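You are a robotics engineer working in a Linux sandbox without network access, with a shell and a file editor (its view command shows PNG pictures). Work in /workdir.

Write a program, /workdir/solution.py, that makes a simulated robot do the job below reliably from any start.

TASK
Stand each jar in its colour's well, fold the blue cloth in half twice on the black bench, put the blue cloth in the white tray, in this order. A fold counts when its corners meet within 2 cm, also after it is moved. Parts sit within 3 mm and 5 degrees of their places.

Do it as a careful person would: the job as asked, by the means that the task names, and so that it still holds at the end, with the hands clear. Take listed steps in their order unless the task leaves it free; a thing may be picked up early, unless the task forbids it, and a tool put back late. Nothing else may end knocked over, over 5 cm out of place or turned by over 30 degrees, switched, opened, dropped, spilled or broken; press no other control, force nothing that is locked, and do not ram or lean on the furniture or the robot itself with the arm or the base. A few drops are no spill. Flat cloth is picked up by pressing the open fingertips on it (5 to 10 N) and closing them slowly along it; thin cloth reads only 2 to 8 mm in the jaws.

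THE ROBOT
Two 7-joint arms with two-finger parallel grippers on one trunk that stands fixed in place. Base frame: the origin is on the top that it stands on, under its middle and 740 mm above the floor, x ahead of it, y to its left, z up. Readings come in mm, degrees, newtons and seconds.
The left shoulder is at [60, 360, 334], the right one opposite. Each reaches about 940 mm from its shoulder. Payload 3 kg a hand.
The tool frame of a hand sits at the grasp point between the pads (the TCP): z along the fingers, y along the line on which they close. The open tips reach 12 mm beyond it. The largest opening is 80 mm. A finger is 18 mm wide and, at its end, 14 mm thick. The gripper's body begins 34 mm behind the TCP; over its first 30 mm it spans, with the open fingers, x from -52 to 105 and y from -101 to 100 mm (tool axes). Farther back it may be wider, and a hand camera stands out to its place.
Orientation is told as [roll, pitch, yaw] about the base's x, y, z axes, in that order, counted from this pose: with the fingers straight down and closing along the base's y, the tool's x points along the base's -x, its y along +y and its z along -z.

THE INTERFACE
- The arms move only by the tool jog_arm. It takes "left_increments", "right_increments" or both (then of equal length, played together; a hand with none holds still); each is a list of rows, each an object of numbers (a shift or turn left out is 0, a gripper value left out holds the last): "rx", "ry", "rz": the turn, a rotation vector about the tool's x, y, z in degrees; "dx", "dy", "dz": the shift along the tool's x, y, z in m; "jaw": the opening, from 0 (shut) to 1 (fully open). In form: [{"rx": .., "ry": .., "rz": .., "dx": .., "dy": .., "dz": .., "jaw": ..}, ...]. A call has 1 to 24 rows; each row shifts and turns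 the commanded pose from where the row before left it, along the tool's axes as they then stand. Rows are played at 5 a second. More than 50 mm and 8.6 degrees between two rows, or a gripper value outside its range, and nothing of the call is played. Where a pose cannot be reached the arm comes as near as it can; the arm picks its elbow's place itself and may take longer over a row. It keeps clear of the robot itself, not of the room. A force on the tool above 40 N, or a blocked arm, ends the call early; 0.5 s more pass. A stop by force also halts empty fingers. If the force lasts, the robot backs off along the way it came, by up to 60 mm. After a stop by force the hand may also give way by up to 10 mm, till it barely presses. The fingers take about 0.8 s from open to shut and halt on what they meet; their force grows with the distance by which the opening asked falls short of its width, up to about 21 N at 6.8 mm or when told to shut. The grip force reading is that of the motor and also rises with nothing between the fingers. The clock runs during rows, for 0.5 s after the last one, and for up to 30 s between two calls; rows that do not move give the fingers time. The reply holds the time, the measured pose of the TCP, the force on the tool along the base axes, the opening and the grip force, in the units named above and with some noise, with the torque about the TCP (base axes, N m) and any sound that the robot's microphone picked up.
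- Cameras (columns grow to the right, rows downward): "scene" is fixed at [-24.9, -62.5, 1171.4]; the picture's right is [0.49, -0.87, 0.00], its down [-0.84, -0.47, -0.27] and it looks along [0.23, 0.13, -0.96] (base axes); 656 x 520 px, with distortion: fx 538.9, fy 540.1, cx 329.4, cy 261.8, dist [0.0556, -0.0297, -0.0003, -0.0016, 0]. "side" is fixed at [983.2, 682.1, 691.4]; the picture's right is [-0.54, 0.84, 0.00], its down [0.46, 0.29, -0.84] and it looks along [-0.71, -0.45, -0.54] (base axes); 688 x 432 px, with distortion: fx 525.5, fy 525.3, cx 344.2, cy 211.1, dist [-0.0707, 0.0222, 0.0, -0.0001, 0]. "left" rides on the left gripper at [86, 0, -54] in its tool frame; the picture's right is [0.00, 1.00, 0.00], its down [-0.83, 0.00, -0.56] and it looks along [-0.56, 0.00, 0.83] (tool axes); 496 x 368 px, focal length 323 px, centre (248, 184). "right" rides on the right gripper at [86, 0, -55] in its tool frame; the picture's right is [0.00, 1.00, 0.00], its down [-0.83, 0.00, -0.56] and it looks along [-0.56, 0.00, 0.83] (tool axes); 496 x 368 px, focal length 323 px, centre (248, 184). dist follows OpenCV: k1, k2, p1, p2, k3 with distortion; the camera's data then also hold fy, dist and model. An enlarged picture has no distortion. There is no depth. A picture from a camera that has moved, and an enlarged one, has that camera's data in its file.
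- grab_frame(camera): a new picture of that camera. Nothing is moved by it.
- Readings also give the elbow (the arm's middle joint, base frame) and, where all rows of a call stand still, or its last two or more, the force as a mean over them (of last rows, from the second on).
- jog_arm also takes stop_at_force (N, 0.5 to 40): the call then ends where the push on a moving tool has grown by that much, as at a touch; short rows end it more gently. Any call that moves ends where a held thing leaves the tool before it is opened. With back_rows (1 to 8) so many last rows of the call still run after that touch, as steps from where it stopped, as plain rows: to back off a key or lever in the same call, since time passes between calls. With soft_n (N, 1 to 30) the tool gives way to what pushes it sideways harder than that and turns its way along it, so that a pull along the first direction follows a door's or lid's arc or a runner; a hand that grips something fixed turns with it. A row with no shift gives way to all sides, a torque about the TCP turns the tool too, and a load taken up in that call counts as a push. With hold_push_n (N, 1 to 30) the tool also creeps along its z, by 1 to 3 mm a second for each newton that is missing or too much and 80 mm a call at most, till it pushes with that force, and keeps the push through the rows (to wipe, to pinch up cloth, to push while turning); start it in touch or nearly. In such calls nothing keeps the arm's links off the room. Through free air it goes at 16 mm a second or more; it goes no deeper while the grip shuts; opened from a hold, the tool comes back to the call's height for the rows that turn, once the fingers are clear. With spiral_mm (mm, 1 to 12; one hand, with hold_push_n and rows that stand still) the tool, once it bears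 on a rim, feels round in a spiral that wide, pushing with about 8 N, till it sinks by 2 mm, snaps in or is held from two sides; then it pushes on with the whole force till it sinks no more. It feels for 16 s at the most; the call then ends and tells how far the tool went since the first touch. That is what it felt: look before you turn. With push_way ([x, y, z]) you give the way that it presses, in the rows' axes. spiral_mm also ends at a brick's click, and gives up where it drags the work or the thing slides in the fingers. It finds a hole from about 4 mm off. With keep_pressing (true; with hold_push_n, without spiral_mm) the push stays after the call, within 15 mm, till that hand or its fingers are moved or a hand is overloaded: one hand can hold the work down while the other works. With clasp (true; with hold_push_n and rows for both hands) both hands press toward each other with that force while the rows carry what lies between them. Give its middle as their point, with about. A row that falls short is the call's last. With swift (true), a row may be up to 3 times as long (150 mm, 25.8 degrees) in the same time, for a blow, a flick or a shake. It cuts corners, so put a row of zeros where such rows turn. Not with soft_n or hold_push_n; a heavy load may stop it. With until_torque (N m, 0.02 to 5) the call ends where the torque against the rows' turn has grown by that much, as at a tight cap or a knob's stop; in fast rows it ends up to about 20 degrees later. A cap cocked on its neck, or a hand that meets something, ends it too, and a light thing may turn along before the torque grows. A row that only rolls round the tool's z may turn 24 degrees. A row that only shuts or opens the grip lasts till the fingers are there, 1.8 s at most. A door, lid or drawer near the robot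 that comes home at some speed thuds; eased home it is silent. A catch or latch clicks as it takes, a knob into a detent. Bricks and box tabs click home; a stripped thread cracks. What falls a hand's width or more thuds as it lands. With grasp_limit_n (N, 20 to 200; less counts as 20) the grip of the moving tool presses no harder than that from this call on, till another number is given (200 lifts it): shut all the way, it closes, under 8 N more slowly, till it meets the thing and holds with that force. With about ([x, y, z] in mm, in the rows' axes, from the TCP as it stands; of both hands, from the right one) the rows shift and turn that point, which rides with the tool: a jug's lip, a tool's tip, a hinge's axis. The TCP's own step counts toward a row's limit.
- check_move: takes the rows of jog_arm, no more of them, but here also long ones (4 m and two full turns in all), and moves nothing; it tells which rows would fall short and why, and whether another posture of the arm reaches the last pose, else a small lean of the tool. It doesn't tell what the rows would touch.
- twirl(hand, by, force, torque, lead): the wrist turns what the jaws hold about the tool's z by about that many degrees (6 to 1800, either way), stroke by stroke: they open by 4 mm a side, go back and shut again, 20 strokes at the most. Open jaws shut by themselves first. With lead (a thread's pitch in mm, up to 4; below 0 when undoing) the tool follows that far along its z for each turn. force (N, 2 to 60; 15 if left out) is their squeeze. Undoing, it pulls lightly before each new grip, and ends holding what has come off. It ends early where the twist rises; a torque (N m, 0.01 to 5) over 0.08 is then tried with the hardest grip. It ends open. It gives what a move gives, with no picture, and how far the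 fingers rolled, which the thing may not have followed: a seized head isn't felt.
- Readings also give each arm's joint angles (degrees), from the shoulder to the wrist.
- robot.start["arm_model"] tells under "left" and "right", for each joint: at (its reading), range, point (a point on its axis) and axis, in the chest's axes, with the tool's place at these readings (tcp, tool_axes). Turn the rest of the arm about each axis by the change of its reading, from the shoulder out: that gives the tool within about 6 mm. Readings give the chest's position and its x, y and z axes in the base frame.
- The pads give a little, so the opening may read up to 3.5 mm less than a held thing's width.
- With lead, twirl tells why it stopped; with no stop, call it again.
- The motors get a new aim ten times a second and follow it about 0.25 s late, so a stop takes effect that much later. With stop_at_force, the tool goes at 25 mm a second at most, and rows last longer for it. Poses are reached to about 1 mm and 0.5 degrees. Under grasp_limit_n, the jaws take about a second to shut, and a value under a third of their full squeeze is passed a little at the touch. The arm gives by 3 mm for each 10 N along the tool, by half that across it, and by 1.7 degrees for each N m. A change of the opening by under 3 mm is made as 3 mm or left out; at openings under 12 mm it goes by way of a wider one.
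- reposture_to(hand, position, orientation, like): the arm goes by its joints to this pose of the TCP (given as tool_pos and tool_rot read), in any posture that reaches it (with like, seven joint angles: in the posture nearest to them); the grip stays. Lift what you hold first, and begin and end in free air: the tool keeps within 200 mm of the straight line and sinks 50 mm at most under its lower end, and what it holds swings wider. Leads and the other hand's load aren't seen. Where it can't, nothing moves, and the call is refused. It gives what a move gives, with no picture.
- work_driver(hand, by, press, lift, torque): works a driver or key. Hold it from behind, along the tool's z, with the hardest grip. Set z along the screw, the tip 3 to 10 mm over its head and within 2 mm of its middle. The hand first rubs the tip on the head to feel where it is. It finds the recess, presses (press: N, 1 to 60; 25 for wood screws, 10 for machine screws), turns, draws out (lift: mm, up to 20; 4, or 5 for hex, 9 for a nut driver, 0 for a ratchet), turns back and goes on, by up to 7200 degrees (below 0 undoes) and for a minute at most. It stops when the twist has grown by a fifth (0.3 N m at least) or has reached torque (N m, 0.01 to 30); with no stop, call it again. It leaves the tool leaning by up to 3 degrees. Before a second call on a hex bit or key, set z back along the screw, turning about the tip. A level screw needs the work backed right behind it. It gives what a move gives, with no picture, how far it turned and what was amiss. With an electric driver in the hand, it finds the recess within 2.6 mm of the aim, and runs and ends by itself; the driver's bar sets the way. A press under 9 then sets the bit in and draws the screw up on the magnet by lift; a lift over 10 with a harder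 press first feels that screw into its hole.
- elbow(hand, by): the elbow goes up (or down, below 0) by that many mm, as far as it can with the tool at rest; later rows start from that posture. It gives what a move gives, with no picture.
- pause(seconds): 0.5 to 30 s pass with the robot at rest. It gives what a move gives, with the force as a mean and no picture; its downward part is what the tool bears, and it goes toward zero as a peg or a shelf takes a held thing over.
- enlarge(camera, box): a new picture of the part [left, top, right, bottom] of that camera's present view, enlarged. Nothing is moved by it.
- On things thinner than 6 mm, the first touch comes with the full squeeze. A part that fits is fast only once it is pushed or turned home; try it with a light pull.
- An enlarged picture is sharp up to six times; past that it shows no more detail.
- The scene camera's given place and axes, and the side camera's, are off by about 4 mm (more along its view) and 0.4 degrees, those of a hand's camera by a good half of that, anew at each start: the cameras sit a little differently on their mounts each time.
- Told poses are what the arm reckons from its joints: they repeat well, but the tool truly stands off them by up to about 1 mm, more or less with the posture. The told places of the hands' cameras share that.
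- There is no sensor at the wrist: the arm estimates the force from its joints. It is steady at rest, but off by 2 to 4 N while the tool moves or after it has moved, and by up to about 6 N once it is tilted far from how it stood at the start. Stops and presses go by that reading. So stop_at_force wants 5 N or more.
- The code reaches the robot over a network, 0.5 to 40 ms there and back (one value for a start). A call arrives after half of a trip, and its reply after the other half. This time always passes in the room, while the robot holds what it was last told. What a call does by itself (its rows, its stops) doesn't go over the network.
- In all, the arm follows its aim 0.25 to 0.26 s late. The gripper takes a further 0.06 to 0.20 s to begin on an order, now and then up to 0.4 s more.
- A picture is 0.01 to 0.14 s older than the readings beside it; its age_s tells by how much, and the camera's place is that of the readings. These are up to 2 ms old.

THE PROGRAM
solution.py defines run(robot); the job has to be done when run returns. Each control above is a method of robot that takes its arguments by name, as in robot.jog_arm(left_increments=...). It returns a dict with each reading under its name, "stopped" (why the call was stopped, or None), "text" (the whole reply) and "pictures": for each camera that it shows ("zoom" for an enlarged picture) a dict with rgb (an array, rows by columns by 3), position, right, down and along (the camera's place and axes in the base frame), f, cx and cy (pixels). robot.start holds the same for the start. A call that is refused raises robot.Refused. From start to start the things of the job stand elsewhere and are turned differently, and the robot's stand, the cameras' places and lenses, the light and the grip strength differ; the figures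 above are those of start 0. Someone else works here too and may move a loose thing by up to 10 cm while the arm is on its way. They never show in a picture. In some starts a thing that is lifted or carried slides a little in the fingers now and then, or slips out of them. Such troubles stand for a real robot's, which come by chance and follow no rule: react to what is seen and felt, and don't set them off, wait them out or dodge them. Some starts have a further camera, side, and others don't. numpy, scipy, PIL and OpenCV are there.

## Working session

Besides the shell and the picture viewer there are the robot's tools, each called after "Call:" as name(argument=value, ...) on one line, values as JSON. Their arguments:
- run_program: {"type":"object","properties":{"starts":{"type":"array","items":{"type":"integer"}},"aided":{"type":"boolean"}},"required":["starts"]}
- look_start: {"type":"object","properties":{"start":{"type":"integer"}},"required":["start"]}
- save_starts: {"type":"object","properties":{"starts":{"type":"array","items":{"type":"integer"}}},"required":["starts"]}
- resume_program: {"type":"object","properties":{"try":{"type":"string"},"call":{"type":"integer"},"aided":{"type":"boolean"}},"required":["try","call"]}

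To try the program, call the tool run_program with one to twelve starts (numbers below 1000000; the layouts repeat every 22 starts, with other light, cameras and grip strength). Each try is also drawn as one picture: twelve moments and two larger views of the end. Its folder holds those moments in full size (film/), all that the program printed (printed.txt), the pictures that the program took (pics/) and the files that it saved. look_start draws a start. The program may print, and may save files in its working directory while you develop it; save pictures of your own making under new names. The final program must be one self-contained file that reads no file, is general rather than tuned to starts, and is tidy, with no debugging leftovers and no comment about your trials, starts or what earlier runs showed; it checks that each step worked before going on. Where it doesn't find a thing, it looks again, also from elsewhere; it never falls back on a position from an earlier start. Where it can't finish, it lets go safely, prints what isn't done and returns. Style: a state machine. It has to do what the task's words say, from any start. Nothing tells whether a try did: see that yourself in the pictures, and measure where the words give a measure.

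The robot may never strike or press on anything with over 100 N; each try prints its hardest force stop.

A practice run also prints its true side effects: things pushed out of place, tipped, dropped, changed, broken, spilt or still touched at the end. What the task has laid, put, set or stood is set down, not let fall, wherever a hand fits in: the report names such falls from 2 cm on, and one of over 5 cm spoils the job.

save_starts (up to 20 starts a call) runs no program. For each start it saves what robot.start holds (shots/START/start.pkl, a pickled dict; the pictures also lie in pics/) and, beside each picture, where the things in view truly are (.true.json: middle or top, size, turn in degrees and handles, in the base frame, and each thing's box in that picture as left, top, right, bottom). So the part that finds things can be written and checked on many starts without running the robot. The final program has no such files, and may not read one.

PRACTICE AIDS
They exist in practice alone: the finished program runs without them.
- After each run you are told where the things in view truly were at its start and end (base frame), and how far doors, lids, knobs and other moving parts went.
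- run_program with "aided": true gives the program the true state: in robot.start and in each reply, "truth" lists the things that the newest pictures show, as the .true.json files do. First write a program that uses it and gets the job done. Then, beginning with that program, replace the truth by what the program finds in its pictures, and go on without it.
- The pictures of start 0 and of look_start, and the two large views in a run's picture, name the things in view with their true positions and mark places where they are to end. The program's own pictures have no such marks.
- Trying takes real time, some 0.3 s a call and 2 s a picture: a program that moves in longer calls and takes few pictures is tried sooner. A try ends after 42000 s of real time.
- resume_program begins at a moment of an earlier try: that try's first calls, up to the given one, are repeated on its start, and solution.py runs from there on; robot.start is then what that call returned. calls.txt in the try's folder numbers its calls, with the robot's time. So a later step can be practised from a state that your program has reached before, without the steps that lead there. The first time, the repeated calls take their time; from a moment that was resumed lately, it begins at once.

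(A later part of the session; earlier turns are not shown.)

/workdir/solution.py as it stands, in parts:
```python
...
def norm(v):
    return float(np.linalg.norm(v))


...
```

Call:
run_program(starts=[116,117,118,119,120,121,122,123,124,125,126,127])

```text
start 116: the program ran to its end; ended at 421 s after 279 calls; force stops 0; side effects: none; picture: runs/073_start116/film.png
truly, at the start (base frame, mm): rough paste jar middle [280.0, -146.0, 22.0], turned 24.0 degrees; coarse paste jar middle [315.0, -81.0, 22.0], turned 101.0 degrees; medium paste jar middle [444.0, -36.0, 22.0], turned 101.0 degrees; fine paste jar middle [218.0, 76.0, 22.0], turned 147.0 degrees; blue cloth middle [285.0, 243.0, 23.0], its own corners [[232.0, 141.0, 1.0], [253.0, 272.0, 1.0], [371.0, 316.0, 1.0], [245.0, 281.0, 27.0]], 19% lying open; black bench top [150.0, 200.0, 0.0], turned 90.0 degrees; tray top [261.0, 575.0, 4.0], turned 99.0 degrees; white tray middle [261.0, 575.0, 15.0], turned 99.0 degrees
truly, at the end (base frame, mm): rough paste jar middle [196.0, -210.0, 28.0], turned 69.0 degrees; coarse paste jar middle [196.0, -150.0, 28.0], turned 86.0 degrees; medium paste jar middle [196.0, -90.0, 28.0], turned 87.0 degrees; fine paste jar middle [196.0, -30.0, 28.0], turned 132.0 degrees; blue cloth middle [261.0, 575.0, 8.0], its own corners [[181.0, 645.0, 8.0], [186.0, 642.0, 10.0], [178.0, 640.0, 5.0], [187.0, 646.0, 6.0]], 27% lying open; black bench top [150.0, 200.0, 0.0], turned 90.0 degrees; tray top [261.0, 575.0, 4.0], turned 99.0 degrees; white tray middle [261.0, 575.0, 15.0], turned 99.0 degrees

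start 117: the program ran to its end; ended at 508 s after 344 calls; force stops 0; side effects: none; picture: runs/073_start117/film.png
truly, at the start (base frame, mm): rough paste jar middle [478.0, -82.0, 22.0], turned -85.0 degrees; coarse paste jar middle [193.0, 66.0, 22.0], turned -1.0 degrees; medium paste jar middle [340.0, -3.0, 22.0], turned 67.0 degrees; fine paste jar middle [330.0, -122.0, 22.0], turned -124.0 degrees; blue cloth middle [292.0, 240.0, 23.0], its own corners [[324.0, 128.0, 1.0], [262.0, 255.0, 1.0], [314.0, 360.0, 1.0], [240.0, 255.0, 44.0]], 19% lying open; black bench top [150.0, 200.0, 0.0], turned 90.0 degrees; tray top [327.0, 513.0, 4.0], turned 88.0 degrees; white tray middle [327.0, 513.0, 15.0], turned 88.0 degrees
truly, at the end (base frame, mm): rough paste jar middle [197.0, -210.0, 28.0], turned -100.0 degrees; coarse paste jar middle [196.0, -150.0, 28.0], turned 43.0 degrees; medium paste jar middle [197.0, -90.0, 28.0], turned 97.0 degrees; fine paste jar middle [196.0, -30.0, 28.0], turned -138.0 degrees; blue cloth middle [327.0, 516.0, 8.0], its own corners [[253.0, 595.0, 5.0], [260.0, 592.0, 7.0], [259.0, 597.0, 12.0], [256.0, 587.0, 17.0]], 26% lying open; black bench top [150.0, 200.0, 0.0], turned 90.0 degrees; tray top [327.0, 513.0, 4.0], turned 88.0 degrees; white tray middle [327.0, 513.0, 15.0], turned 88.0 degrees
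Setback in grasp_jar: the yellow jar is not in the fingers
Setback in carry_jar: a move ended early: stopped in row 10 (left hand): the held thing left the tool; the commanded pose is now the measured one
Setback in carry_jar: a move ended early: stopped in row 8 (left hand): the held thing left the tool; the commanded pose is now the measured one
Setback in carry_jar: a move ended early: stopped in row 4 (left hand): the held thing left the tool; the commanded pose is now the measured one

start 118: the program ran to its end; ended at 657 s after 395 calls; force stops 0; side effects: none; picture: runs/073_start118/film.png
truly, at the start (base frame, mm): rough paste jar middle [289.0, -25.0, 22.0], turned -88.0 degrees; coarse paste jar middle [357.0, -228.0, 22.0], turned -55.0 degrees; medium paste jar middle [305.0, 78.0, 22.0], turned 106.0 degrees; fine paste jar middle [457.0, -10.0, 22.0], turned -155.0 degrees; blue cloth middle [302.0, 241.0, 25.0], its own corners [[289.0, 120.0, 1.0], [281.0, 258.0, 1.0], [365.0, 338.0, 1.0], [259.0, 304.0, 32.0]], 20% lying open; black bench top [150.0, 200.0, 0.0], turned 90.0 degrees; tray top [162.0, 574.0, 4.0], turned 71.0 degrees
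truly, at the end (base frame, mm): rough paste jar middle [195.0, -210.0, 28.0], turned -59.0 degrees; coarse paste jar middle [196.0, -150.0, 28.0], turned -70.0 degrees; medium paste jar middle [196.0, -90.0, 28.0], turned 91.0 degrees; fine paste jar middle [196.0, -30.0, 28.0], turned -170.0 degrees; blue cloth middle [163.0, 576.0, 8.0], its own corners [[125.0, 678.0, 5.0], [123.0, 669.0, 18.0], [125.0, 673.0, 10.0], [135.0, 676.0, 10.0]], 27% lying open; black bench top [150.0, 200.0, 0.0], turned 90.0 degrees; tray top [162.0, 574.0, 4.0], turned 71.0 degrees

start 119: the program ran to its end; ended at 477 s after 316 calls; force stops 4, the hardest at 40 N; side effects: none; picture: runs/073_start119/film.png
truly, at the start (base frame, mm): rough paste jar middle [392.0, -279.0, 22.0], turned -111.0 degrees; coarse paste jar middle [370.0, -60.0, 22.0], turned -22.0 degrees; medium paste jar middle [212.0, 140.0, 22.0], turned -49.0 degrees; fine paste jar middle [316.0, -295.0, 22.0], turned -88.0 degrees; blue cloth middle [299.0, 249.0, 21.0], its own corners [[330.0, 136.0, 1.0], [271.0, 260.0, 1.0], [300.0, 352.0, 1.0], [256.0, 278.0, 39.0]], 19% lying open; black bench top [150.0, 200.0, 0.0], turned 90.0 degrees; tray top [237.0, 580.0, 4.0], turned 106.0 degrees
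truly, at the end (base frame, mm): rough paste jar middle [196.0, -211.0, 28.0], turned -126.0 degrees; coarse paste jar middle [196.0, -151.0, 28.0], turned -37.0 degrees; medium paste jar middle [196.0, -90.0, 28.0], turned -63.0 degrees; fine paste jar middle [196.0, -31.0, 28.0], turned -104.0 degrees; blue cloth middle [238.0, 584.0, 8.0], its own corners [[144.0, 631.0, 5.0], [149.0, 634.0, 6.0], [146.0, 634.0, 7.0], [147.0, 632.0, 9.0]], 27% lying open; black bench top [150.0, 200.0, 0.0], turned 90.0 degrees; tray top [237.0, 580.0, 4.0], turned 106.0 degrees

start 120: the program ran to its end; ended at 794 s after 460 calls; force stops 0; side effects: none; picture: runs/073_start120/film.png
truly, at the start (base frame, mm): rough paste jar middle [310.0, -136.0, 22.0], turned -120.0 degrees; coarse paste jar middle [390.0, 62.0, 22.0], turned -57.0 degrees; medium paste jar middle [210.0, 71.0, 22.0], turned -87.0 degrees; fine paste jar middle [436.0, -76.0, 22.0], turned 79.0 degrees; blue cloth middle [355.0, 174.0, 28.0], its own corners [[400.0, 98.0, 1.0], [326.0, 185.0, 1.0], [380.0, 291.0, 1.0], [288.0, 220.0, 18.0]], 20% lying open; black bench top [150.0, 200.0, 0.0], turned 90.0 degrees; tray top [300.0, 508.0, 4.0], turned 86.0 degrees; white tray middle [300.0, 508.0, 15.0], turned 86.0 degrees
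truly, at the end (base frame, mm): rough paste jar middle [196.0, -210.0, 28.0], turned -135.0 degrees; coarse paste jar middle [196.0, -150.0, 28.0], turned -15.0 degrees; medium paste jar middle [196.0, -90.0, 28.0], turned -102.0 degrees; fine paste jar middle [195.0, -30.0, 28.0], turned 65.0 degrees; blue cloth middle [299.0, 514.0, 8.0], its own corners [[232.0, 595.0, 5.0], [237.0, 596.0, 6.0], [232.0, 597.0, 7.0], [233.0, 595.0, 9.0]], 27% lying open; black bench top [150.0, 200.0, 0.0], turned 90.0 degrees; tray top [300.0, 508.0, 4.0], turned 86.0 degrees; white tray middle [300.0, 508.0, 15.0], turned 86.0 degrees
Setback in lay_in: a move ended early: fell short

start 121: the program ran to its end; ended at 442 s after 297 calls; force stops 1, the hardest at 40 N; side effects: none; picture: runs/073_start121/film.png
truly, at the start (base frame, mm): rough paste jar middle [390.0, 68.0, 22.0], turned -108.0 degrees; coarse paste jar middle [369.0, -300.0, 22.0], turned 98.0 degrees; medium paste jar middle [257.0, 49.0, 22.0], turned 177.0 degrees; fine paste jar middle [452.0, -168.0, 22.0], turned -110.0 degrees; blue cloth middle [338.0, 238.0, 21.0], its own corners [[312.0, 133.0, 4.0], [310.0, 264.0, 1.0], [394.0, 348.0, 1.0], [308.0, 280.0, 45.0]], 20% lying open; black bench top [150.0, 200.0, 0.0], turned 90.0 degrees; tray top [290.0, 522.0, 4.0], turned 58.0 degrees; white tray middle [290.0, 522.0, 15.0], turned 58.0 degrees; paste holder middle [200.0, -120.0, 12.0], turned 90.0 degrees
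truly, at the end (base frame, mm): rough paste jar middle [197.0, -210.0, 28.0], turned -123.0 degrees; coarse paste jar middle [196.0, -150.0, 28.0], turned 83.0 degrees; medium paste jar middle [196.0, -90.0, 28.0], turned 162.0 degrees; fine paste jar middle [197.0, -30.0, 28.0], turned -125.0 degrees; blue cloth middle [293.0, 529.0, 8.0], its own corners [[275.0, 633.0, 5.0], [269.0, 631.0, 12.0], [272.0, 632.0, 10.0], [279.0, 631.0, 6.0]], 28% lying open; black bench top [150.0, 200.0, 0.0], turned 90.0 degrees; tray top [290.0, 522.0, 4.0], turned 58.0 degrees; white tray middle [290.0, 522.0, 15.0], turned 58.0 degrees

start 122: the program ran to its end; ended at 580 s after 367 calls; force stops 4, the hardest at 40 N; side effects: none; picture: runs/073_start122/film.png
truly, at the start (base frame, mm): rough paste jar middle [319.0, -172.0, 22.0], turned 83.0 degrees; coarse paste jar middle [223.0, -295.0, 22.0], turned 121.0 degrees; medium paste jar middle [404.0, -116.0, 22.0], turned 28.0 degrees; fine paste jar middle [378.0, -299.0, 22.0], turned -171.0 degrees; blue cloth middle [339.0, 203.0, 27.0], its own corners [[337.0, 80.0, 1.0], [324.0, 216.0, 1.0], [396.0, 297.0, 1.0], [315.0, 281.0, 40.0]], 18% lying open; black bench top [150.0, 200.0, 0.0], turned 90.0 degrees; tray top [280.0, 550.0, 4.0], turned 103.0 degrees; white tray middle [280.0, 550.0, 15.0], turned 103.0 degrees
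truly, at the end (base frame, mm): rough paste jar middle [196.0, -211.0, 28.0], turned 68.0 degrees; coarse paste jar middle [196.0, -151.0, 28.0], turned 121.0 degrees; medium paste jar middle [196.0, -91.0, 28.0], turned 13.0 degrees; fine paste jar middle [197.0, -31.0, 28.0], turned 174.0 degrees; blue cloth middle [273.0, 550.0, 8.0], its own corners [[192.0, 620.0, 8.0], [192.0, 613.0, 10.0], [190.0, 612.0, 11.0], [186.0, 613.0, 5.0]], 27% lying open; black bench top [150.0, 200.0, 0.0], turned 90.0 degrees; tray top [280.0, 550.0, 4.0], turned 103.0 degrees; white tray middle [280.0, 550.0, 15.0], turned 103.0 degrees
Setback in lay_in: a move ended early: stopped in row 13 (left hand): the held thing left the tool; the commanded pose is now the measured one
Setback in take_front_edge: a move ended early: stopped in row 1 (left hand): the force on the tool passed its limit at 40 N (the readings are from after the stop); the commanded pose is now the measured one
Setback in take_front_edge: a move ended early: stopped in row 3 (left hand): the force on the tool passed its limit at 40 N (the readings are from after the stop); the commanded pose is now the measured one

start 123: the program ran to its end; ended at 455 s after 319 calls; force stops 0; side effects: none; picture: runs/073_start123/film.png
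truly, at the start (base frame, mm): rough paste jar middle [379.0, -88.0, 22.0], turned 0.0 degrees; coarse paste jar middle [198.0, -287.0, 22.0], turned -145.0 degrees; medium paste jar middle [334.0, -218.0, 22.0], turned -38.0 degrees; fine paste jar middle [310.0, -38.0, 22.0], turned -144.0 degrees; blue cloth middle [327.0, 195.0, 24.0], its own corners [[317.0, 86.0, 1.0], [287.0, 211.0, 1.0], [361.0, 308.0, 1.0], [311.0, 187.0, 51.0]], 20% lying open; black bench top [150.0, 200.0, 0.0], turned 90.0 degrees; tray top [363.0, 520.0, 4.0], turned 82.0 degrees; white tray middle [363.0, 520.0, 15.0], turned 82.0 degrees
truly, at the end (base frame, mm): rough paste jar middle [196.0, -210.0, 28.0], turned -7.0 degrees; coarse paste jar middle [196.0, -150.0, 28.0], turned -160.0 degrees; medium paste jar middle [196.0, -90.0, 28.0], turned -53.0 degrees; fine paste jar middle [196.0, -30.0, 28.0], turned -161.0 degrees; blue cloth middle [359.0, 523.0, 8.0], its own corners [[296.0, 602.0, 5.0], [302.0, 606.0, 6.0], [295.0, 609.0, 7.0], [296.0, 608.0, 16.0]], 27% lying open; black bench top [150.0, 200.0, 0.0], turned 90.0 degrees; tray top [363.0, 520.0, 4.0], turned 82.0 degrees; white tray middle [363.0, 520.0, 15.0], turned 82.0 degrees

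start 124: the program ran to its end; ended at 503 s after 328 calls; force stops 0; side effects: none; picture: runs/073_start124/film.png
truly, at the start (base frame, mm): rough paste jar middle [350.0, -33.0, 22.0], turned 43.0 degrees; coarse paste jar middle [293.0, 35.0, 22.0], turned -97.0 degrees; medium paste jar middle [435.0, -144.0, 22.0], turned 85.0 degrees; fine paste jar middle [416.0, -248.0, 22.0], turned -21.0 degrees; blue cloth middle [292.0, 243.0, 20.0], its own corners [[304.0, 122.0, 1.0], [262.0, 256.0, 1.0], [320.0, 348.0, 1.0], [306.0, 327.0, 32.0]], 20% lying open; black bench top [150.0, 200.0, 0.0], turned 90.0 degrees; tray top [302.0, 518.0, 4.0], turned 85.0 degrees; white tray middle [302.0, 518.0, 15.0], turned 85.0 degrees
truly, at the end (base frame, mm): rough paste jar middle [195.0, -210.0, 28.0], turned 27.0 degrees; coarse paste jar middle [196.0, -150.0, 28.0], turned -109.0 degrees; medium paste jar middle [196.0, -90.0, 28.0], turned 70.0 degrees; fine paste jar middle [196.0, -30.0, 28.0], turned -19.0 degrees; blue cloth middle [298.0, 517.0, 8.0], its own corners [[236.0, 603.0, 5.0], [236.0, 597.0, 11.0], [241.0, 607.0, 9.0], [241.0, 602.0, 7.0]], 26% lying open; black bench top [150.0, 200.0, 0.0], turned 90.0 degrees; tray top [302.0, 518.0, 4.0], turned 85.0 degrees; white tray middle [302.0, 518.0, 15.0], turned 85.0 degrees
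Setback in lay_in: the cloth has slipped out

start 125: the program ran to its end; ended at 576 s after 354 calls; force stops 0; side effects: none; picture: runs/073_start125/film.png
truly, at the start (base frame, mm): rough paste jar middle [233.0, -299.0, 22.0], turned 120.0 degrees; coarse paste jar middle [385.0, -209.0, 22.0], turned 76.0 degrees; medium paste jar middle [279.0, -171.0, 22.0], turned -148.0 degrees; fine paste jar middle [358.0, -288.0, 22.0], turned 136.0 degrees; blue cloth middle [366.0, 153.0, 21.0], its own corners [[307.0, 49.0, 1.0], [325.0, 187.0, 1.0], [405.0, 241.0, 1.0], [403.0, 194.0, 46.0]], 24% lying open; black bench top [150.0, 200.0, 0.0], turned 90.0 degrees; tray top [279.0, 529.0, 4.0], turned 110.0 degrees; paste holder middle [200.0, -120.0, 12.0], turned 90.0 degrees
truly, at the end (base frame, mm): rough paste jar middle [196.0, -211.0, 28.0], turned 29.0 degrees; coarse paste jar middle [196.0, -150.0, 28.0], turned 64.0 degrees; medium paste jar middle [197.0, -90.0, 28.0], turned -86.0 degrees; fine paste jar middle [196.0, -30.0, 28.0], turned 120.0 degrees; blue cloth middle [274.0, 531.0, 9.0], its own corners [[188.0, 577.0, 31.0], [195.0, 570.0, 18.0], [187.0, 580.0, 29.0], [187.0, 578.0, 30.0]], 27% lying open; black bench top [150.0, 200.0, 0.0], turned 90.0 degrees; tray top [279.0, 529.0, 4.0], turned 110.0 degrees; white tray middle [279.0, 529.0, 15.0], turned 110.0 degrees
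Setback in lay_in: a move ended early: fell short

start 126: the program ran to its end; ended at 472 s after 299 calls; force stops 0; side effects: none; picture: runs/073_start126/film.png
truly, at the start (base frame, mm): rough paste jar middle [290.0, 61.0, 22.0], turned -79.0 degrees; coarse paste jar middle [338.0, -293.0, 22.0], turned -149.0 degrees; medium paste jar middle [162.0, 135.0, 22.0], turned 175.0 degrees; fine paste jar middle [446.0, -105.0, 22.0], turned -62.0 degrees; blue cloth middle [272.0, 213.0, 24.0], its own corners [[231.0, 102.0, 1.0], [255.0, 242.0, 1.0], [354.0, 299.0, 1.0], [290.0, 303.0, 22.0]], 18% lying open; black bench top [150.0, 200.0, 0.0], turned 90.0 degrees; tray top [296.0, 545.0, 4.0], turned 61.0 degrees; white tray middle [296.0, 545.0, 15.0], turned 61.0 degrees
truly, at the end (base frame, mm): rough paste jar middle [196.0, -210.0, 28.0], turned -127.0 degrees; coarse paste jar middle [195.0, -150.0, 28.0], turned -163.0 degrees; medium paste jar middle [196.0, -91.0, 28.0], turned 161.0 degrees; fine paste jar middle [195.0, -30.0, 28.0], turned -77.0 degrees; blue cloth middle [291.0, 550.0, 8.0], its own corners [[271.0, 656.0, 5.0], [274.0, 655.0, 6.0], [278.0, 654.0, 7.0], [271.0, 650.0, 10.0]], 27% lying open; black bench top [150.0, 200.0, 0.0], turned 90.0 degrees; tray top [296.0, 545.0, 4.0], turned 61.0 degrees; white tray middle [296.0, 545.0, 15.0], turned 61.0 degrees

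start 127: the program ran to its end; ended at 424 s after 281 calls; force stops 5, the hardest at 40 N; side effects: none; picture: runs/073_start127/film.png
truly, at the start (base frame, mm): rough paste jar middle [376.0, 93.0, 22.0], turned -125.0 degrees; coarse paste jar middle [195.0, 70.0, 22.0], turned -62.0 degrees; medium paste jar middle [426.0, -190.0, 22.0], turned 175.0 degrees; fine paste jar middle [379.0, 12.0, 22.0], turned 1.0 degrees; blue cloth middle [348.0, 245.0, 23.0], its own corners [[324.0, 113.0, 1.0], [315.0, 251.0, 1.0], [412.0, 333.0, 1.0], [346.0, 311.0, 60.0]], 20% lying open; black bench top [150.0, 200.0, 0.0], turned 90.0 degrees; tray top [224.0, 579.0, 4.0], turned 117.0 degrees; white tray middle [224.0, 579.0, 15.0], turned 117.0 degrees
truly, at the end (base frame, mm): rough paste jar middle [196.0, -210.0, 28.0], turned -176.0 degrees; coarse paste jar middle [196.0, -150.0, 28.0], turned -77.0 degrees; medium paste jar middle [197.0, -90.0, 28.0], turned 160.0 degrees; fine paste jar middle [196.0, -30.0, 28.0], turned -19.0 degrees; blue cloth middle [222.0, 581.0, 8.0], its own corners [[126.0, 620.0, 11.0], [124.0, 619.0, 7.0], [126.0, 624.0, 8.0], [127.0, 622.0, 9.0]], 27% lying open; black bench top [150.0, 200.0, 0.0], turned 90.0 degrees; tray top [224.0, 579.0, 4.0], turned 117.0 degrees
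```

```bash
cd /workdir && md5sum solution.py && python3 - <<'E'
import numpy as np
D={116:([[181,645,8],[186,642,10],[178,640,5],[187,646,6]],(261,575,99)),
117:([[253,595,5],[260,592,7],[259,597,12],[256,587,17]],(327,513,88)),
118:([[125,678,5],[123,669,18],[125,673,10],[135,676,10]],(162,574,71)),
119:([[144,631,5],[149,634,6],[146,634,7],[147,632,9]],(237,580,106)),
120:([[232,595,5],[237,596,6],[232,597,7],[233,595,9]],(300,508,86)),
121:([[275,633,5],[269,631,12],[272,632,10],[279,631,6]],(290,522,58)),
122:([[192,620,8],[192,613,10],[190,612,11],[186,613,5]],(280,550,103)),
123:([[296,602,5],[302,606,6],[295,609,7],[296,608,16]],(363,520,82)),
124:([[236,603,5],[236,597,11],[241,607,9],[241,602,7]],(302,518,85)),
125:([[188,577,31],[195,570,18],[187,580,29],[187,578,30]],(279,529,110)),
126:([[271,656,5],[274,655,6],[278,654,7],[271,650,10]],(296,545,61)),
127:([[126,620,11],[124,619,7],[126,624,8],[127,622,9]],(224,579,117))}
for k,(c,t) in D.items():
    c=np.array(c,float); a=np.radians(t[2]); A=np.array([[np.cos(a),np.sin(a)],[-np.sin(a),np.cos(a)]])
    print(k,'spread3d %.1f'%np.linalg.norm(c[:,None]-c,axis=2).max(),'in tray by %.0f'%(120-np.abs((c[:,:2]-t[:2])@A.T).max()))
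E
ls runs/073_start125/pics | tail -4; cat dev/q.py; for s in 117 119 120 121 122 124 125 127; do echo == $s; grep -i "stop\|left the\|fell" runs/073_start$s/calls.txt | head -8; done
```

```text
e3214a6f629a66a32c0f5c284fa4a875  solution.py
116 spread3d 10.9 in tray by 38
117 spread3d 14.7 in tray by 38
118 spread3d 16.0 in tray by 32
119 spread3d 5.9 in tray by 43
120 spread3d 5.2 in tray by 36
121 spread3d 11.7 in tray by 33
122 spread3d 9.7 in tray by 32
123 spread3d 12.5 in tray by 40
124 spread3d 11.4 in tray by 37
125 spread3d 16.9 in tray by 41
126 spread3d 8.6 in tray by 33
127 spread3d 5.5 in tray by 35
384_left.json
384_left.png
398_left.json
398_left.png
import sys,cv2,numpy as np,glob
tiles=[]
for a in sys.argv[1:]:
    run,k=a.split(':'); f=glob.glob(f'/workdir/runs/{run}/pics/{int(k):03d}_*.png')[0]
    im=cv2.resize(cv2.imread(f),(496,368)); cv2.putText(im,a,(5,15),0,0.5,(0,0,255)); tiles.append(im)
while len(tiles)%3: tiles.append(tiles[0]*0)
cv2.imwrite('/workdir/view/m.png',np.vstack([np.hstack(tiles[i:i+3]) for i in range(0,len(tiles),3)]))
== 117
== 119
== 120
== 121
== 122
== 124
== 125
== 127
```

View /workdir/runs/073_start125/film.png

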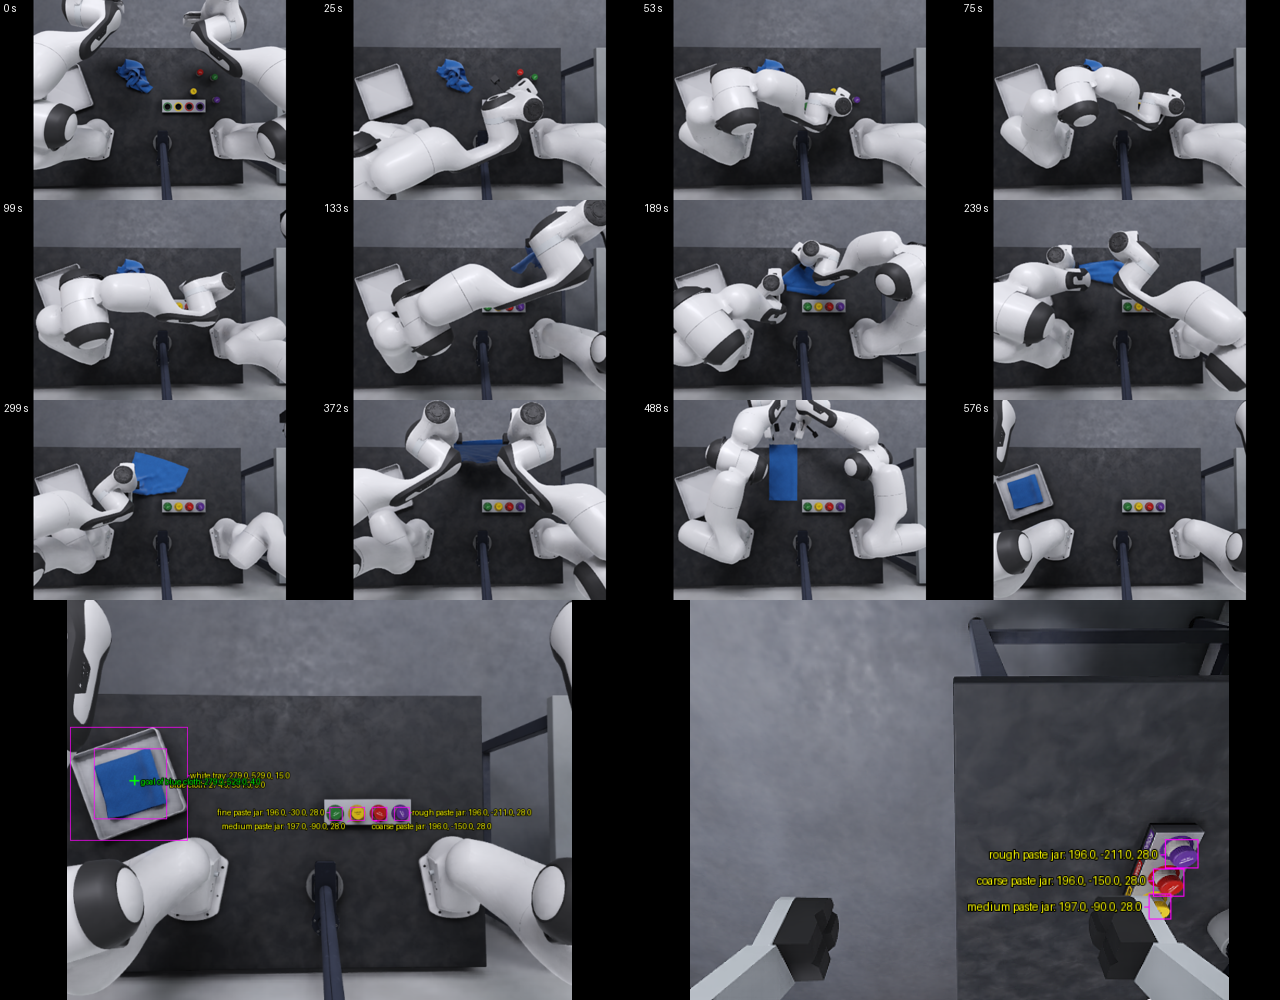

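```bash
cd /workdir && python3 - <<'E'
import glob,cv2,numpy as np
tiles=[]
for s in range(116,128):
    fs=sorted(glob.glob(f'runs/073_start{s}/pics/*_left.png'),key=lambda f:int(f.split('/')[-1].split('_')[0]))
    im=cv2.imread(fs[-1])[24:344,88:408]; cv2.putText(im,str(s),(5,18),0,0.6,(0,0,255),2); tiles.append(im)
cv2.imwrite('view/ends073.png',np.vstack([np.hstack(tiles[i:i+4]) for i in range(0,12,4)]))
E
for s in $(seq 116 127); do echo "== $s: $(cat runs/073_start$s/printed.txt | cut -c1-110 | tr '\n' '|')"; done; ls runs/073_start119; sed -n 1,3p runs/073_start119/calls.txt
```

```text
== 116: 
== 117: Setback in grasp_jar: the yellow jar is not in the fingers|Setback in carry_jar: a move ended early: stopped in row 10 (left hand): the held thing left the tool; the com|Setback in carry_jar: a move ended early: stopped in row 8 (left hand): the held thing left the tool; the comm|Setback in carry_jar: a move ended early: stopped in row 4 (left hand): the held thing left the tool; the comm|
== 118: 
== 119: 
== 120: Setback in lay_in: a move ended early: fell short|
== 121: 
== 122: Setback in lay_in: a move ended early: stopped in row 13 (left hand): the held thing left the tool; the comman|Setback in take_front_edge: a move ended early: stopped in row 1 (left hand): the force on the tool passed its|Setback in take_front_edge: a move ended early: stopped in row 3 (left hand): the force on the tool passed its|
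== 123: 
== 124: Setback in lay_in: the cloth has slipped out|
== 125: Setback in lay_in: a move ended early: fell short|
== 126: 
== 127: 
calls.txt
film
film.png
pics
printed.txt
solution.py
1 1.6 s jog_arm
2 1.6 s grab_frame
3 1.6 s grab_frame
```

View /workdir/view/ends073.png

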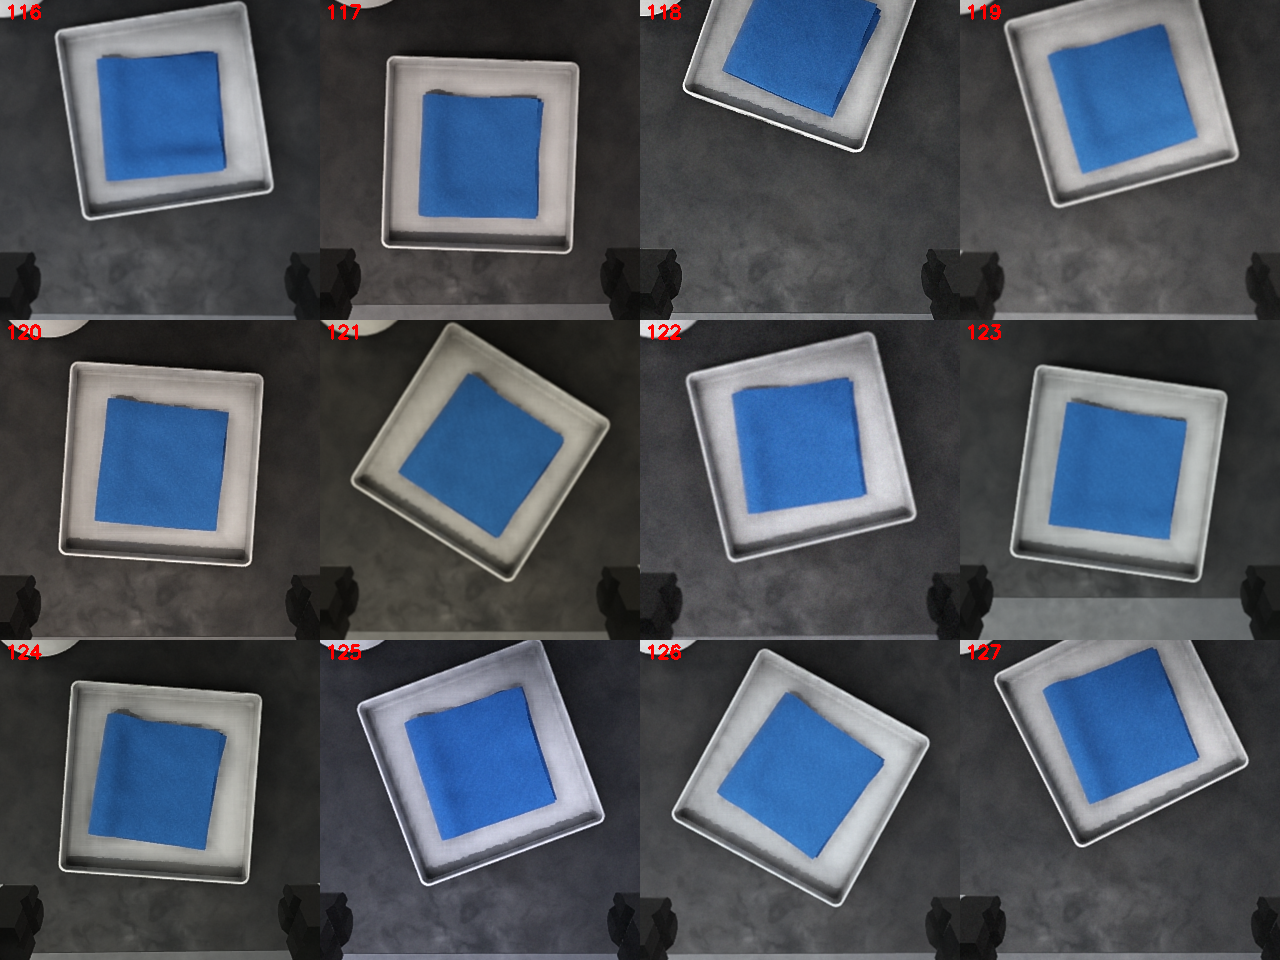

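View /workdir/runs/073_start117/film.png

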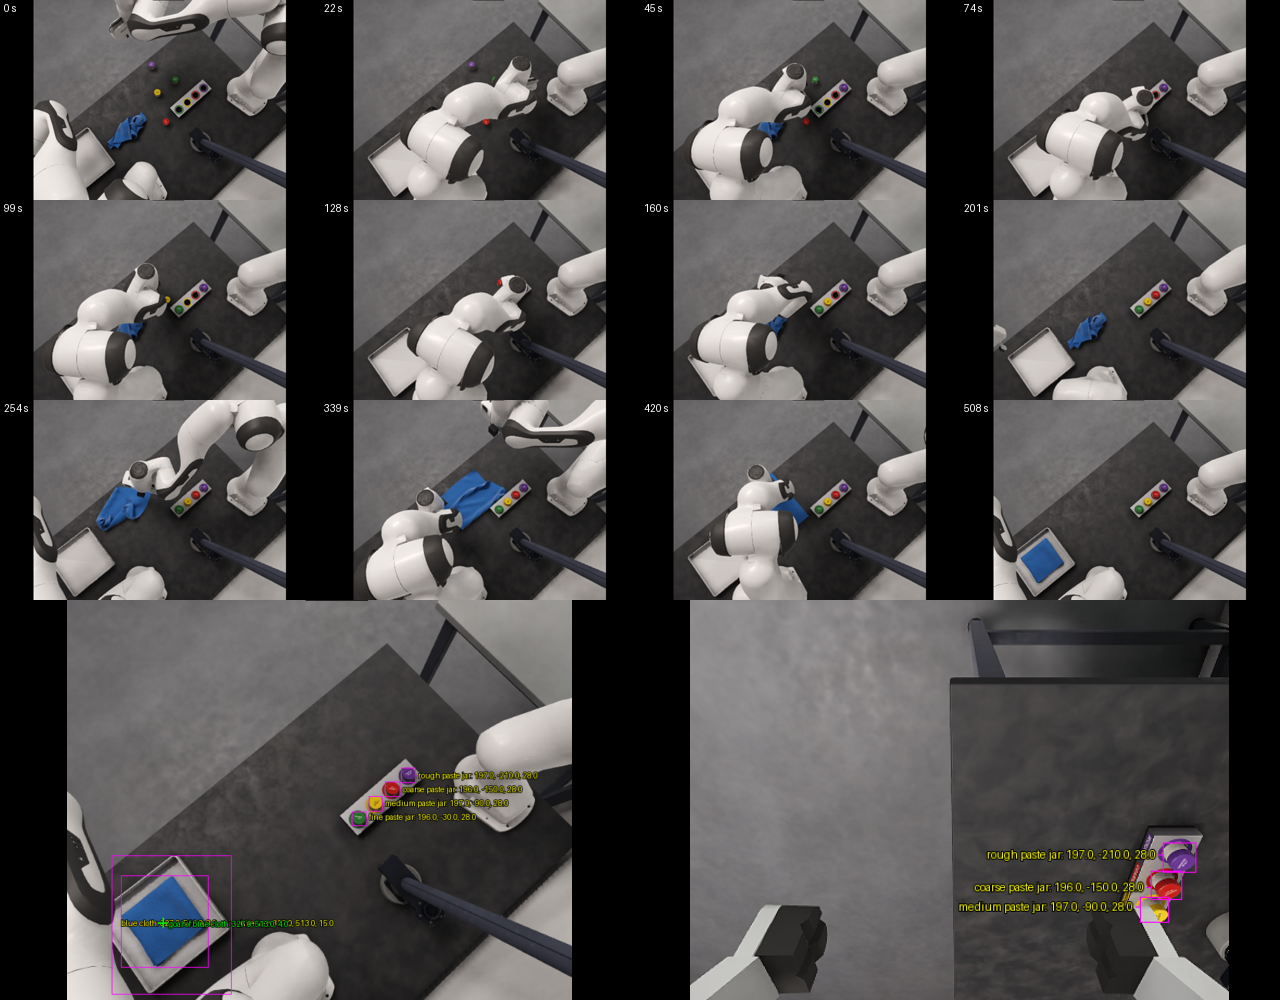

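Call:
run_program(starts=[128,129,130,131,132,133,134,135,136,137])

```text
start 128: the program ran to its end; ended at 571 s after 359 calls; force stops 0; side effects: none; picture: runs/074_start128/film.png
truly, at the start (base frame, mm): rough paste jar middle [277.0, -219.0, 22.0], turned -94.0 degrees; coarse paste jar middle [246.0, -307.0, 22.0], turned -79.0 degrees; medium paste jar middle [454.0, 29.0, 22.0], turned 46.0 degrees; fine paste jar middle [166.0, 131.0, 22.0], turned 53.0 degrees; blue cloth middle [359.0, 218.0, 21.0], its own corners [[336.0, 104.0, 1.0], [309.0, 231.0, 3.0], [375.0, 321.0, 1.0], [329.0, 242.0, 58.0]], 19% lying open; black bench top [150.0, 200.0, 0.0], turned 90.0 degrees; tray top [297.0, 576.0, 4.0], turned 87.0 degrees; white tray middle [297.0, 576.0, 15.0], turned 87.0 degrees
truly, at the end (base frame, mm): rough paste jar middle [196.0, -210.0, 28.0], turned -34.0 degrees; coarse paste jar middle [196.0, -150.0, 28.0], turned -94.0 degrees; medium paste jar middle [197.0, -90.0, 28.0], turned 30.0 degrees; fine paste jar middle [196.0, -31.0, 28.0], turned 34.0 degrees; blue cloth middle [292.0, 584.0, 8.0], its own corners [[227.0, 663.0, 10.0], [227.0, 667.0, 8.0], [233.0, 668.0, 8.0], [227.0, 665.0, 7.0]], 27% lying open; black bench top [150.0, 200.0, 0.0], turned 90.0 degrees; tray top [297.0, 576.0, 4.0], turned 87.0 degrees; white tray middle [297.0, 576.0, 15.0], turned 87.0 degrees
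Setback in lay_in: the cloth has slipped out

start 129: the program ran to its end; ended at 404 s after 276 calls; force stops 0; side effects: none; picture: runs/074_start129/film.png
truly, at the start (base frame, mm): rough paste jar middle [392.0, -116.0, 22.0], turned 175.0 degrees; coarse paste jar middle [354.0, 63.0, 22.0], turned -58.0 degrees; medium paste jar middle [371.0, -27.0, 22.0], turned 102.0 degrees; fine paste jar middle [419.0, -212.0, 22.0], turned 176.0 degrees; blue cloth middle [290.0, 237.0, 21.0], its own corners [[292.0, 124.0, 1.0], [233.0, 231.0, 2.0], [285.0, 332.0, 1.0], [275.0, 230.0, 71.0]], 20% lying open; black bench top [150.0, 200.0, 0.0], turned 90.0 degrees; tray top [373.0, 504.0, 4.0], turned 91.0 degrees; white tray middle [373.0, 504.0, 15.0], turned 91.0 degrees; paste holder middle [200.0, -120.0, 12.0], turned 90.0 degrees
truly, at the end (base frame, mm): rough paste jar middle [196.0, -210.0, 28.0], turned 160.0 degrees; coarse paste jar middle [196.0, -151.0, 28.0], turned -73.0 degrees; medium paste jar middle [196.0, -90.0, 28.0], turned 87.0 degrees; fine paste jar middle [196.0, -30.0, 28.0], turned 161.0 degrees; blue cloth middle [367.0, 509.0, 8.0], its own corners [[305.0, 592.0, 7.0], [296.0, 587.0, 5.0], [297.0, 584.0, 9.0], [298.0, 590.0, 8.0]], 27% lying open; black bench top [150.0, 200.0, 0.0], turned 90.0 degrees; tray top [373.0, 504.0, 4.0], turned 91.0 degrees; white tray middle [373.0, 504.0, 15.0], turned 91.0 degrees

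start 130: the program ran to its end; ended at 407 s after 274 calls; force stops 0; side effects: none; picture: runs/074_start130/film.png
truly, at the start (base frame, mm): rough paste jar middle [357.0, -146.0, 22.0], turned -139.0 degrees; coarse paste jar middle [343.0, 45.0, 22.0], turned 163.0 degrees; medium paste jar middle [212.0, -279.0, 22.0], turned -179.0 degrees; fine paste jar middle [438.0, 53.0, 22.0], turned -173.0 degrees; blue cloth middle [300.0, 273.0, 23.0], its own corners [[308.0, 160.0, 3.0], [275.0, 294.0, 1.0], [338.0, 380.0, 1.0], [260.0, 310.0, 43.0]], 19% lying open; black bench top [150.0, 200.0, 0.0], turned 90.0 degrees; tray top [327.0, 533.0, 4.0], turned 80.0 degrees; white tray middle [327.0, 533.0, 15.0], turned 80.0 degrees
truly, at the end (base frame, mm): rough paste jar middle [196.0, -210.0, 28.0], turned -154.0 degrees; coarse paste jar middle [195.0, -150.0, 28.0], turned 148.0 degrees; medium paste jar middle [196.0, -90.0, 28.0], turned -178.0 degrees; fine paste jar middle [196.0, -30.0, 28.0], turned 172.0 degrees; blue cloth middle [325.0, 538.0, 8.0], its own corners [[271.0, 632.0, 5.0], [274.0, 630.0, 7.0], [275.0, 632.0, 8.0], [277.0, 619.0, 10.0]], 27% lying open; black bench top [150.0, 200.0, 0.0], turned 90.0 degrees; tray top [327.0, 533.0, 4.0], turned 80.0 degrees; white tray middle [327.0, 533.0, 15.0], turned 80.0 degrees

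start 131: the program ran to its end; ended at 449 s after 295 calls; force stops 0; side effects: none; picture: runs/074_start131/film.png
truly, at the start (base frame, mm): rough paste jar middle [357.0, -109.0, 22.0], turned 41.0 degrees; coarse paste jar middle [362.0, -319.0, 22.0], turned 70.0 degrees; medium paste jar middle [335.0, -24.0, 22.0], turned 173.0 degrees; fine paste jar middle [479.0, -167.0, 22.0], turned 72.0 degrees; blue cloth middle [354.0, 251.0, 27.0], its own corners [[350.0, 123.0, 1.0], [336.0, 265.0, 1.0], [414.0, 336.0, 1.0], [335.0, 333.0, 32.0]], 19% lying open; black bench top [150.0, 200.0, 0.0], turned 90.0 degrees; tray top [370.0, 554.0, 4.0], turned 81.0 degrees; white tray middle [370.0, 554.0, 15.0], turned 81.0 degrees
truly, at the end (base frame, mm): rough paste jar middle [196.0, -210.0, 28.0], turned 16.0 degrees; coarse paste jar middle [196.0, -150.0, 28.0], turned 54.0 degrees; medium paste jar middle [196.0, -90.0, 28.0], turned 158.0 degrees; fine paste jar middle [196.0, -30.0, 28.0], turned 57.0 degrees; blue cloth middle [366.0, 556.0, 8.0], its own corners [[311.0, 649.0, 5.0], [318.0, 645.0, 7.0], [317.0, 650.0, 8.0], [311.0, 641.0, 15.0]], 27% lying open; black bench top [150.0, 200.0, 0.0], turned 90.0 degrees; tray top [370.0, 554.0, 4.0], turned 81.0 degrees; white tray middle [370.0, 554.0, 15.0], turned 81.0 degrees

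start 132: the program ran to its end; ended at 573 s after 368 calls; force stops 0; side effects: none; picture: runs/074_start132/film.png
truly, at the start (base frame, mm): rough paste jar middle [458.0, -18.0, 22.0], turned 77.0 degrees; coarse paste jar middle [306.0, 77.0, 22.0], turned -15.0 degrees; medium paste jar middle [220.0, -320.0, 22.0], turned -169.0 degrees; fine paste jar middle [330.0, -69.0, 22.0], turned 76.0 degrees; blue cloth middle [294.0, 281.0, 19.0], its own corners [[286.0, 163.0, 1.0], [239.0, 288.0, 1.0], [284.0, 389.0, 1.0], [322.0, 305.0, 61.0]], 26% lying open; black bench top [150.0, 200.0, 0.0], turned 90.0 degrees; tray top [339.0, 538.0, 4.0], turned 101.0 degrees; white tray middle [339.0, 538.0, 15.0], turned 101.0 degrees
truly, at the end (base frame, mm): rough paste jar middle [196.0, -211.0, 28.0], turned 63.0 degrees; coarse paste jar middle [196.0, -151.0, 28.0], turned -30.0 degrees; medium paste jar middle [197.0, -90.0, 28.0], turned 176.0 degrees; fine paste jar middle [197.0, -30.0, 28.0], turned 61.0 degrees; blue cloth middle [332.0, 539.0, 8.0], its own corners [[248.0, 599.0, 11.0], [248.0, 604.0, 9.0], [251.0, 604.0, 8.0], [245.0, 601.0, 7.0]], 27% lying open; black bench top [150.0, 200.0, 0.0], turned 90.0 degrees; tray top [339.0, 538.0, 4.0], turned 101.0 degrees; white tray middle [339.0, 538.0, 15.0], turned 101.0 degrees

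start 133: the program ran to its end; ended at 441 s after 308 calls; force stops 0; side effects: none; picture: runs/074_start133/film.png
truly, at the start (base frame, mm): rough paste jar middle [262.0, -353.0, 22.0], turned -28.0 degrees; coarse paste jar middle [475.0, -121.0, 22.0], turned -122.0 degrees; medium paste jar middle [258.0, 77.0, 22.0], turned -80.0 degrees; fine paste jar middle [428.0, -6.0, 22.0], turned 133.0 degrees; blue cloth middle [354.0, 193.0, 21.0], its own corners [[333.0, 72.0, 1.0], [316.0, 200.0, 1.0], [420.0, 287.0, 1.0], [416.0, 233.0, 49.0]], 22% lying open; black bench top [150.0, 200.0, 0.0], turned 90.0 degrees; tray top [295.0, 574.0, 4.0], turned 59.0 degrees
truly, at the end (base frame, mm): rough paste jar middle [196.0, -210.0, 28.0], turned -43.0 degrees; coarse paste jar middle [196.0, -150.0, 28.0], turned -137.0 degrees; medium paste jar middle [197.0, -90.0, 28.0], turned -50.0 degrees; fine paste jar middle [197.0, -30.0, 28.0], turned 118.0 degrees; blue cloth middle [293.0, 576.0, 8.0], its own corners [[263.0, 676.0, 5.0], [269.0, 674.0, 6.0], [264.0, 678.0, 7.0], [262.0, 675.0, 9.0]], 28% lying open; black bench top [150.0, 200.0, 0.0], turned 90.0 degrees; tray top [295.0, 574.0, 4.0], turned 59.0 degrees; white tray middle [295.0, 574.0, 15.0], turned 59.0 degrees

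start 134: the program ran to its end; ended at 811 s after 467 calls; force stops 3, the hardest at 40 N; side effects: none; picture: runs/074_start134/film.png
truly, at the start (base frame, mm): rough paste jar middle [489.0, -231.0, 22.0], turned -152.0 degrees; coarse paste jar middle [383.0, -220.0, 22.0], turned 175.0 degrees; medium paste jar middle [315.0, -358.0, 22.0], turned 173.0 degrees; fine paste jar middle [324.0, -114.0, 22.0], turned 96.0 degrees; blue cloth middle [288.0, 226.0, 20.0], its own corners [[326.0, 103.0, 1.0], [266.0, 227.0, 1.0], [322.0, 335.0, 3.0], [256.0, 296.0, 43.0]], 21% lying open; black bench top [150.0, 150.0, 0.0], turned 90.0 degrees; tray top [296.0, 463.0, 4.0], turned 105.0 degrees
truly, at the end (base frame, mm): rough paste jar middle [195.0, -260.0, 28.0], turned -167.0 degrees; coarse paste jar middle [196.0, -200.0, 28.0], turned 161.0 degrees; medium paste jar middle [195.0, -140.0, 28.0], turned 159.0 degrees; fine paste jar middle [195.0, -80.0, 28.0], turned 81.0 degrees; blue cloth middle [291.0, 468.0, 8.0], its own corners [[204.0, 525.0, 5.0], [207.0, 527.0, 12.0], [205.0, 528.0, 11.0], [211.0, 530.0, 6.0]], 27% lying open; black bench top [150.0, 150.0, 0.0], turned 90.0 degrees; tray top [296.0, 463.0, 4.0], turned 105.0 degrees; white tray middle [296.0, 463.0, 15.0], turned 105.0 degrees

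start 135: the program ran to its end; ended at 448 s after 305 calls; force stops 2, the hardest at 40 N; side effects: none; picture: runs/074_start135/film.png
truly, at the start (base frame, mm): rough paste jar middle [371.0, -95.0, 22.0], turned -80.0 degrees; coarse paste jar middle [446.0, -146.0, 22.0], turned 13.0 degrees; medium paste jar middle [338.0, -217.0, 22.0], turned 34.0 degrees; fine paste jar middle [271.0, 12.0, 22.0], turned -176.0 degrees; blue cloth middle [297.0, 198.0, 22.0], its own corners [[275.0, 81.0, 1.0], [271.0, 218.0, 1.0], [353.0, 297.0, 1.0], [248.0, 239.0, 26.0]], 19% lying open; black bench top [150.0, 200.0, 0.0], turned 90.0 degrees; tray top [331.0, 557.0, 4.0], turned 84.0 degrees
truly, at the end (base frame, mm): rough paste jar middle [196.0, -210.0, 28.0], turned -95.0 degrees; coarse paste jar middle [196.0, -150.0, 28.0], turned -2.0 degrees; medium paste jar middle [197.0, -90.0, 28.0], turned 19.0 degrees; fine paste jar middle [197.0, -30.0, 28.0], turned -160.0 degrees; blue cloth middle [326.0, 558.0, 8.0], its own corners [[265.0, 646.0, 5.0], [272.0, 645.0, 7.0], [272.0, 644.0, 8.0], [268.0, 645.0, 10.0]], 27% lying open; black bench top [150.0, 200.0, 0.0], turned 90.0 degrees; tray top [331.0, 557.0, 4.0], turned 84.0 degrees; white tray middle [331.0, 557.0, 15.0], turned 84.0 degrees

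start 136: the program ran to its end; ended at 610 s after 381 calls; force stops 1, the hardest at 40 N; side effects: none; picture: runs/074_start136/film.png
truly, at the start (base frame, mm): rough paste jar middle [246.0, 75.0, 23.0], turned -139.0 degrees; coarse paste jar middle [296.0, -350.0, 22.0], turned -60.0 degrees; medium paste jar middle [317.0, 22.0, 22.0], turned -111.0 degrees; fine paste jar middle [426.0, -206.0, 22.0], turned 172.0 degrees; blue cloth middle [266.0, 177.0, 20.0], its own corners [[261.0, 82.0, 1.0], [228.0, 200.0, 1.0], [238.0, 293.0, 1.0], [267.0, 243.0, 26.0]], 24% lying open; black bench top [150.0, 150.0, 0.0], turned 90.0 degrees; tray top [305.0, 498.0, 4.0], turned 55.0 degrees; white tray middle [305.0, 498.0, 15.0], turned 55.0 degrees
truly, at the end (base frame, mm): rough paste jar middle [195.0, -260.0, 28.0], turned -93.0 degrees; coarse paste jar middle [196.0, -200.0, 28.0], turned -75.0 degrees; medium paste jar middle [197.0, -140.0, 28.0], turned -126.0 degrees; fine paste jar middle [196.0, -80.0, 28.0], turned 161.0 degrees; blue cloth middle [306.0, 503.0, 8.0], its own corners [[291.0, 605.0, 10.0], [294.0, 608.0, 8.0], [295.0, 606.0, 6.0], [290.0, 606.0, 6.0]], 27% lying open; black bench top [150.0, 150.0, 0.0], turned 90.0 degrees; tray top [305.0, 498.0, 4.0], turned 55.0 degrees; white tray middle [305.0, 498.0, 15.0], turned 55.0 degrees
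Setback in take_front_edge: a move ended early: stopped in row 1 (right hand): the force on the tool passed its limit at 40 N (the readings are from after the stop); the commanded pose is now the measured one

start 137: the program ran to its end; ended at 496 s after 324 calls; force stops 0; side effects: none; picture: runs/074_start137/film.png
truly, at the start (base frame, mm): rough paste jar middle [280.0, -317.0, 22.0], turned 120.0 degrees; coarse paste jar middle [466.0, -224.0, 22.0], turned -179.0 degrees; medium paste jar middle [378.0, -10.0, 22.0], turned 118.0 degrees; fine paste jar middle [382.0, -102.0, 22.0], turned 131.0 degrees; blue cloth middle [263.0, 199.0, 22.0], its own corners [[306.0, 86.0, 1.0], [248.0, 208.0, 1.0], [272.0, 300.0, 1.0], [255.0, 261.0, 27.0]], 22% lying open; black bench top [150.0, 200.0, 0.0], turned 90.0 degrees; tray top [291.0, 564.0, 4.0], turned 98.0 degrees
truly, at the end (base frame, mm): rough paste jar middle [197.0, -210.0, 28.0], turned 105.0 degrees; coarse paste jar middle [196.0, -150.0, 28.0], turned 165.0 degrees; medium paste jar middle [197.0, -91.0, 28.0], turned 103.0 degrees; fine paste jar middle [197.0, -30.0, 28.0], turned 116.0 degrees; blue cloth middle [289.0, 571.0, 8.0], its own corners [[204.0, 636.0, 8.0], [206.0, 627.0, 10.0], [205.0, 632.0, 5.0], [207.0, 632.0, 7.0]], 26% lying open; black bench top [150.0, 200.0, 0.0], turned 90.0 degrees; tray top [291.0, 564.0, 4.0], turned 98.0 degrees; white tray middle [291.0, 564.0, 15.0], turned 98.0 degrees
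```

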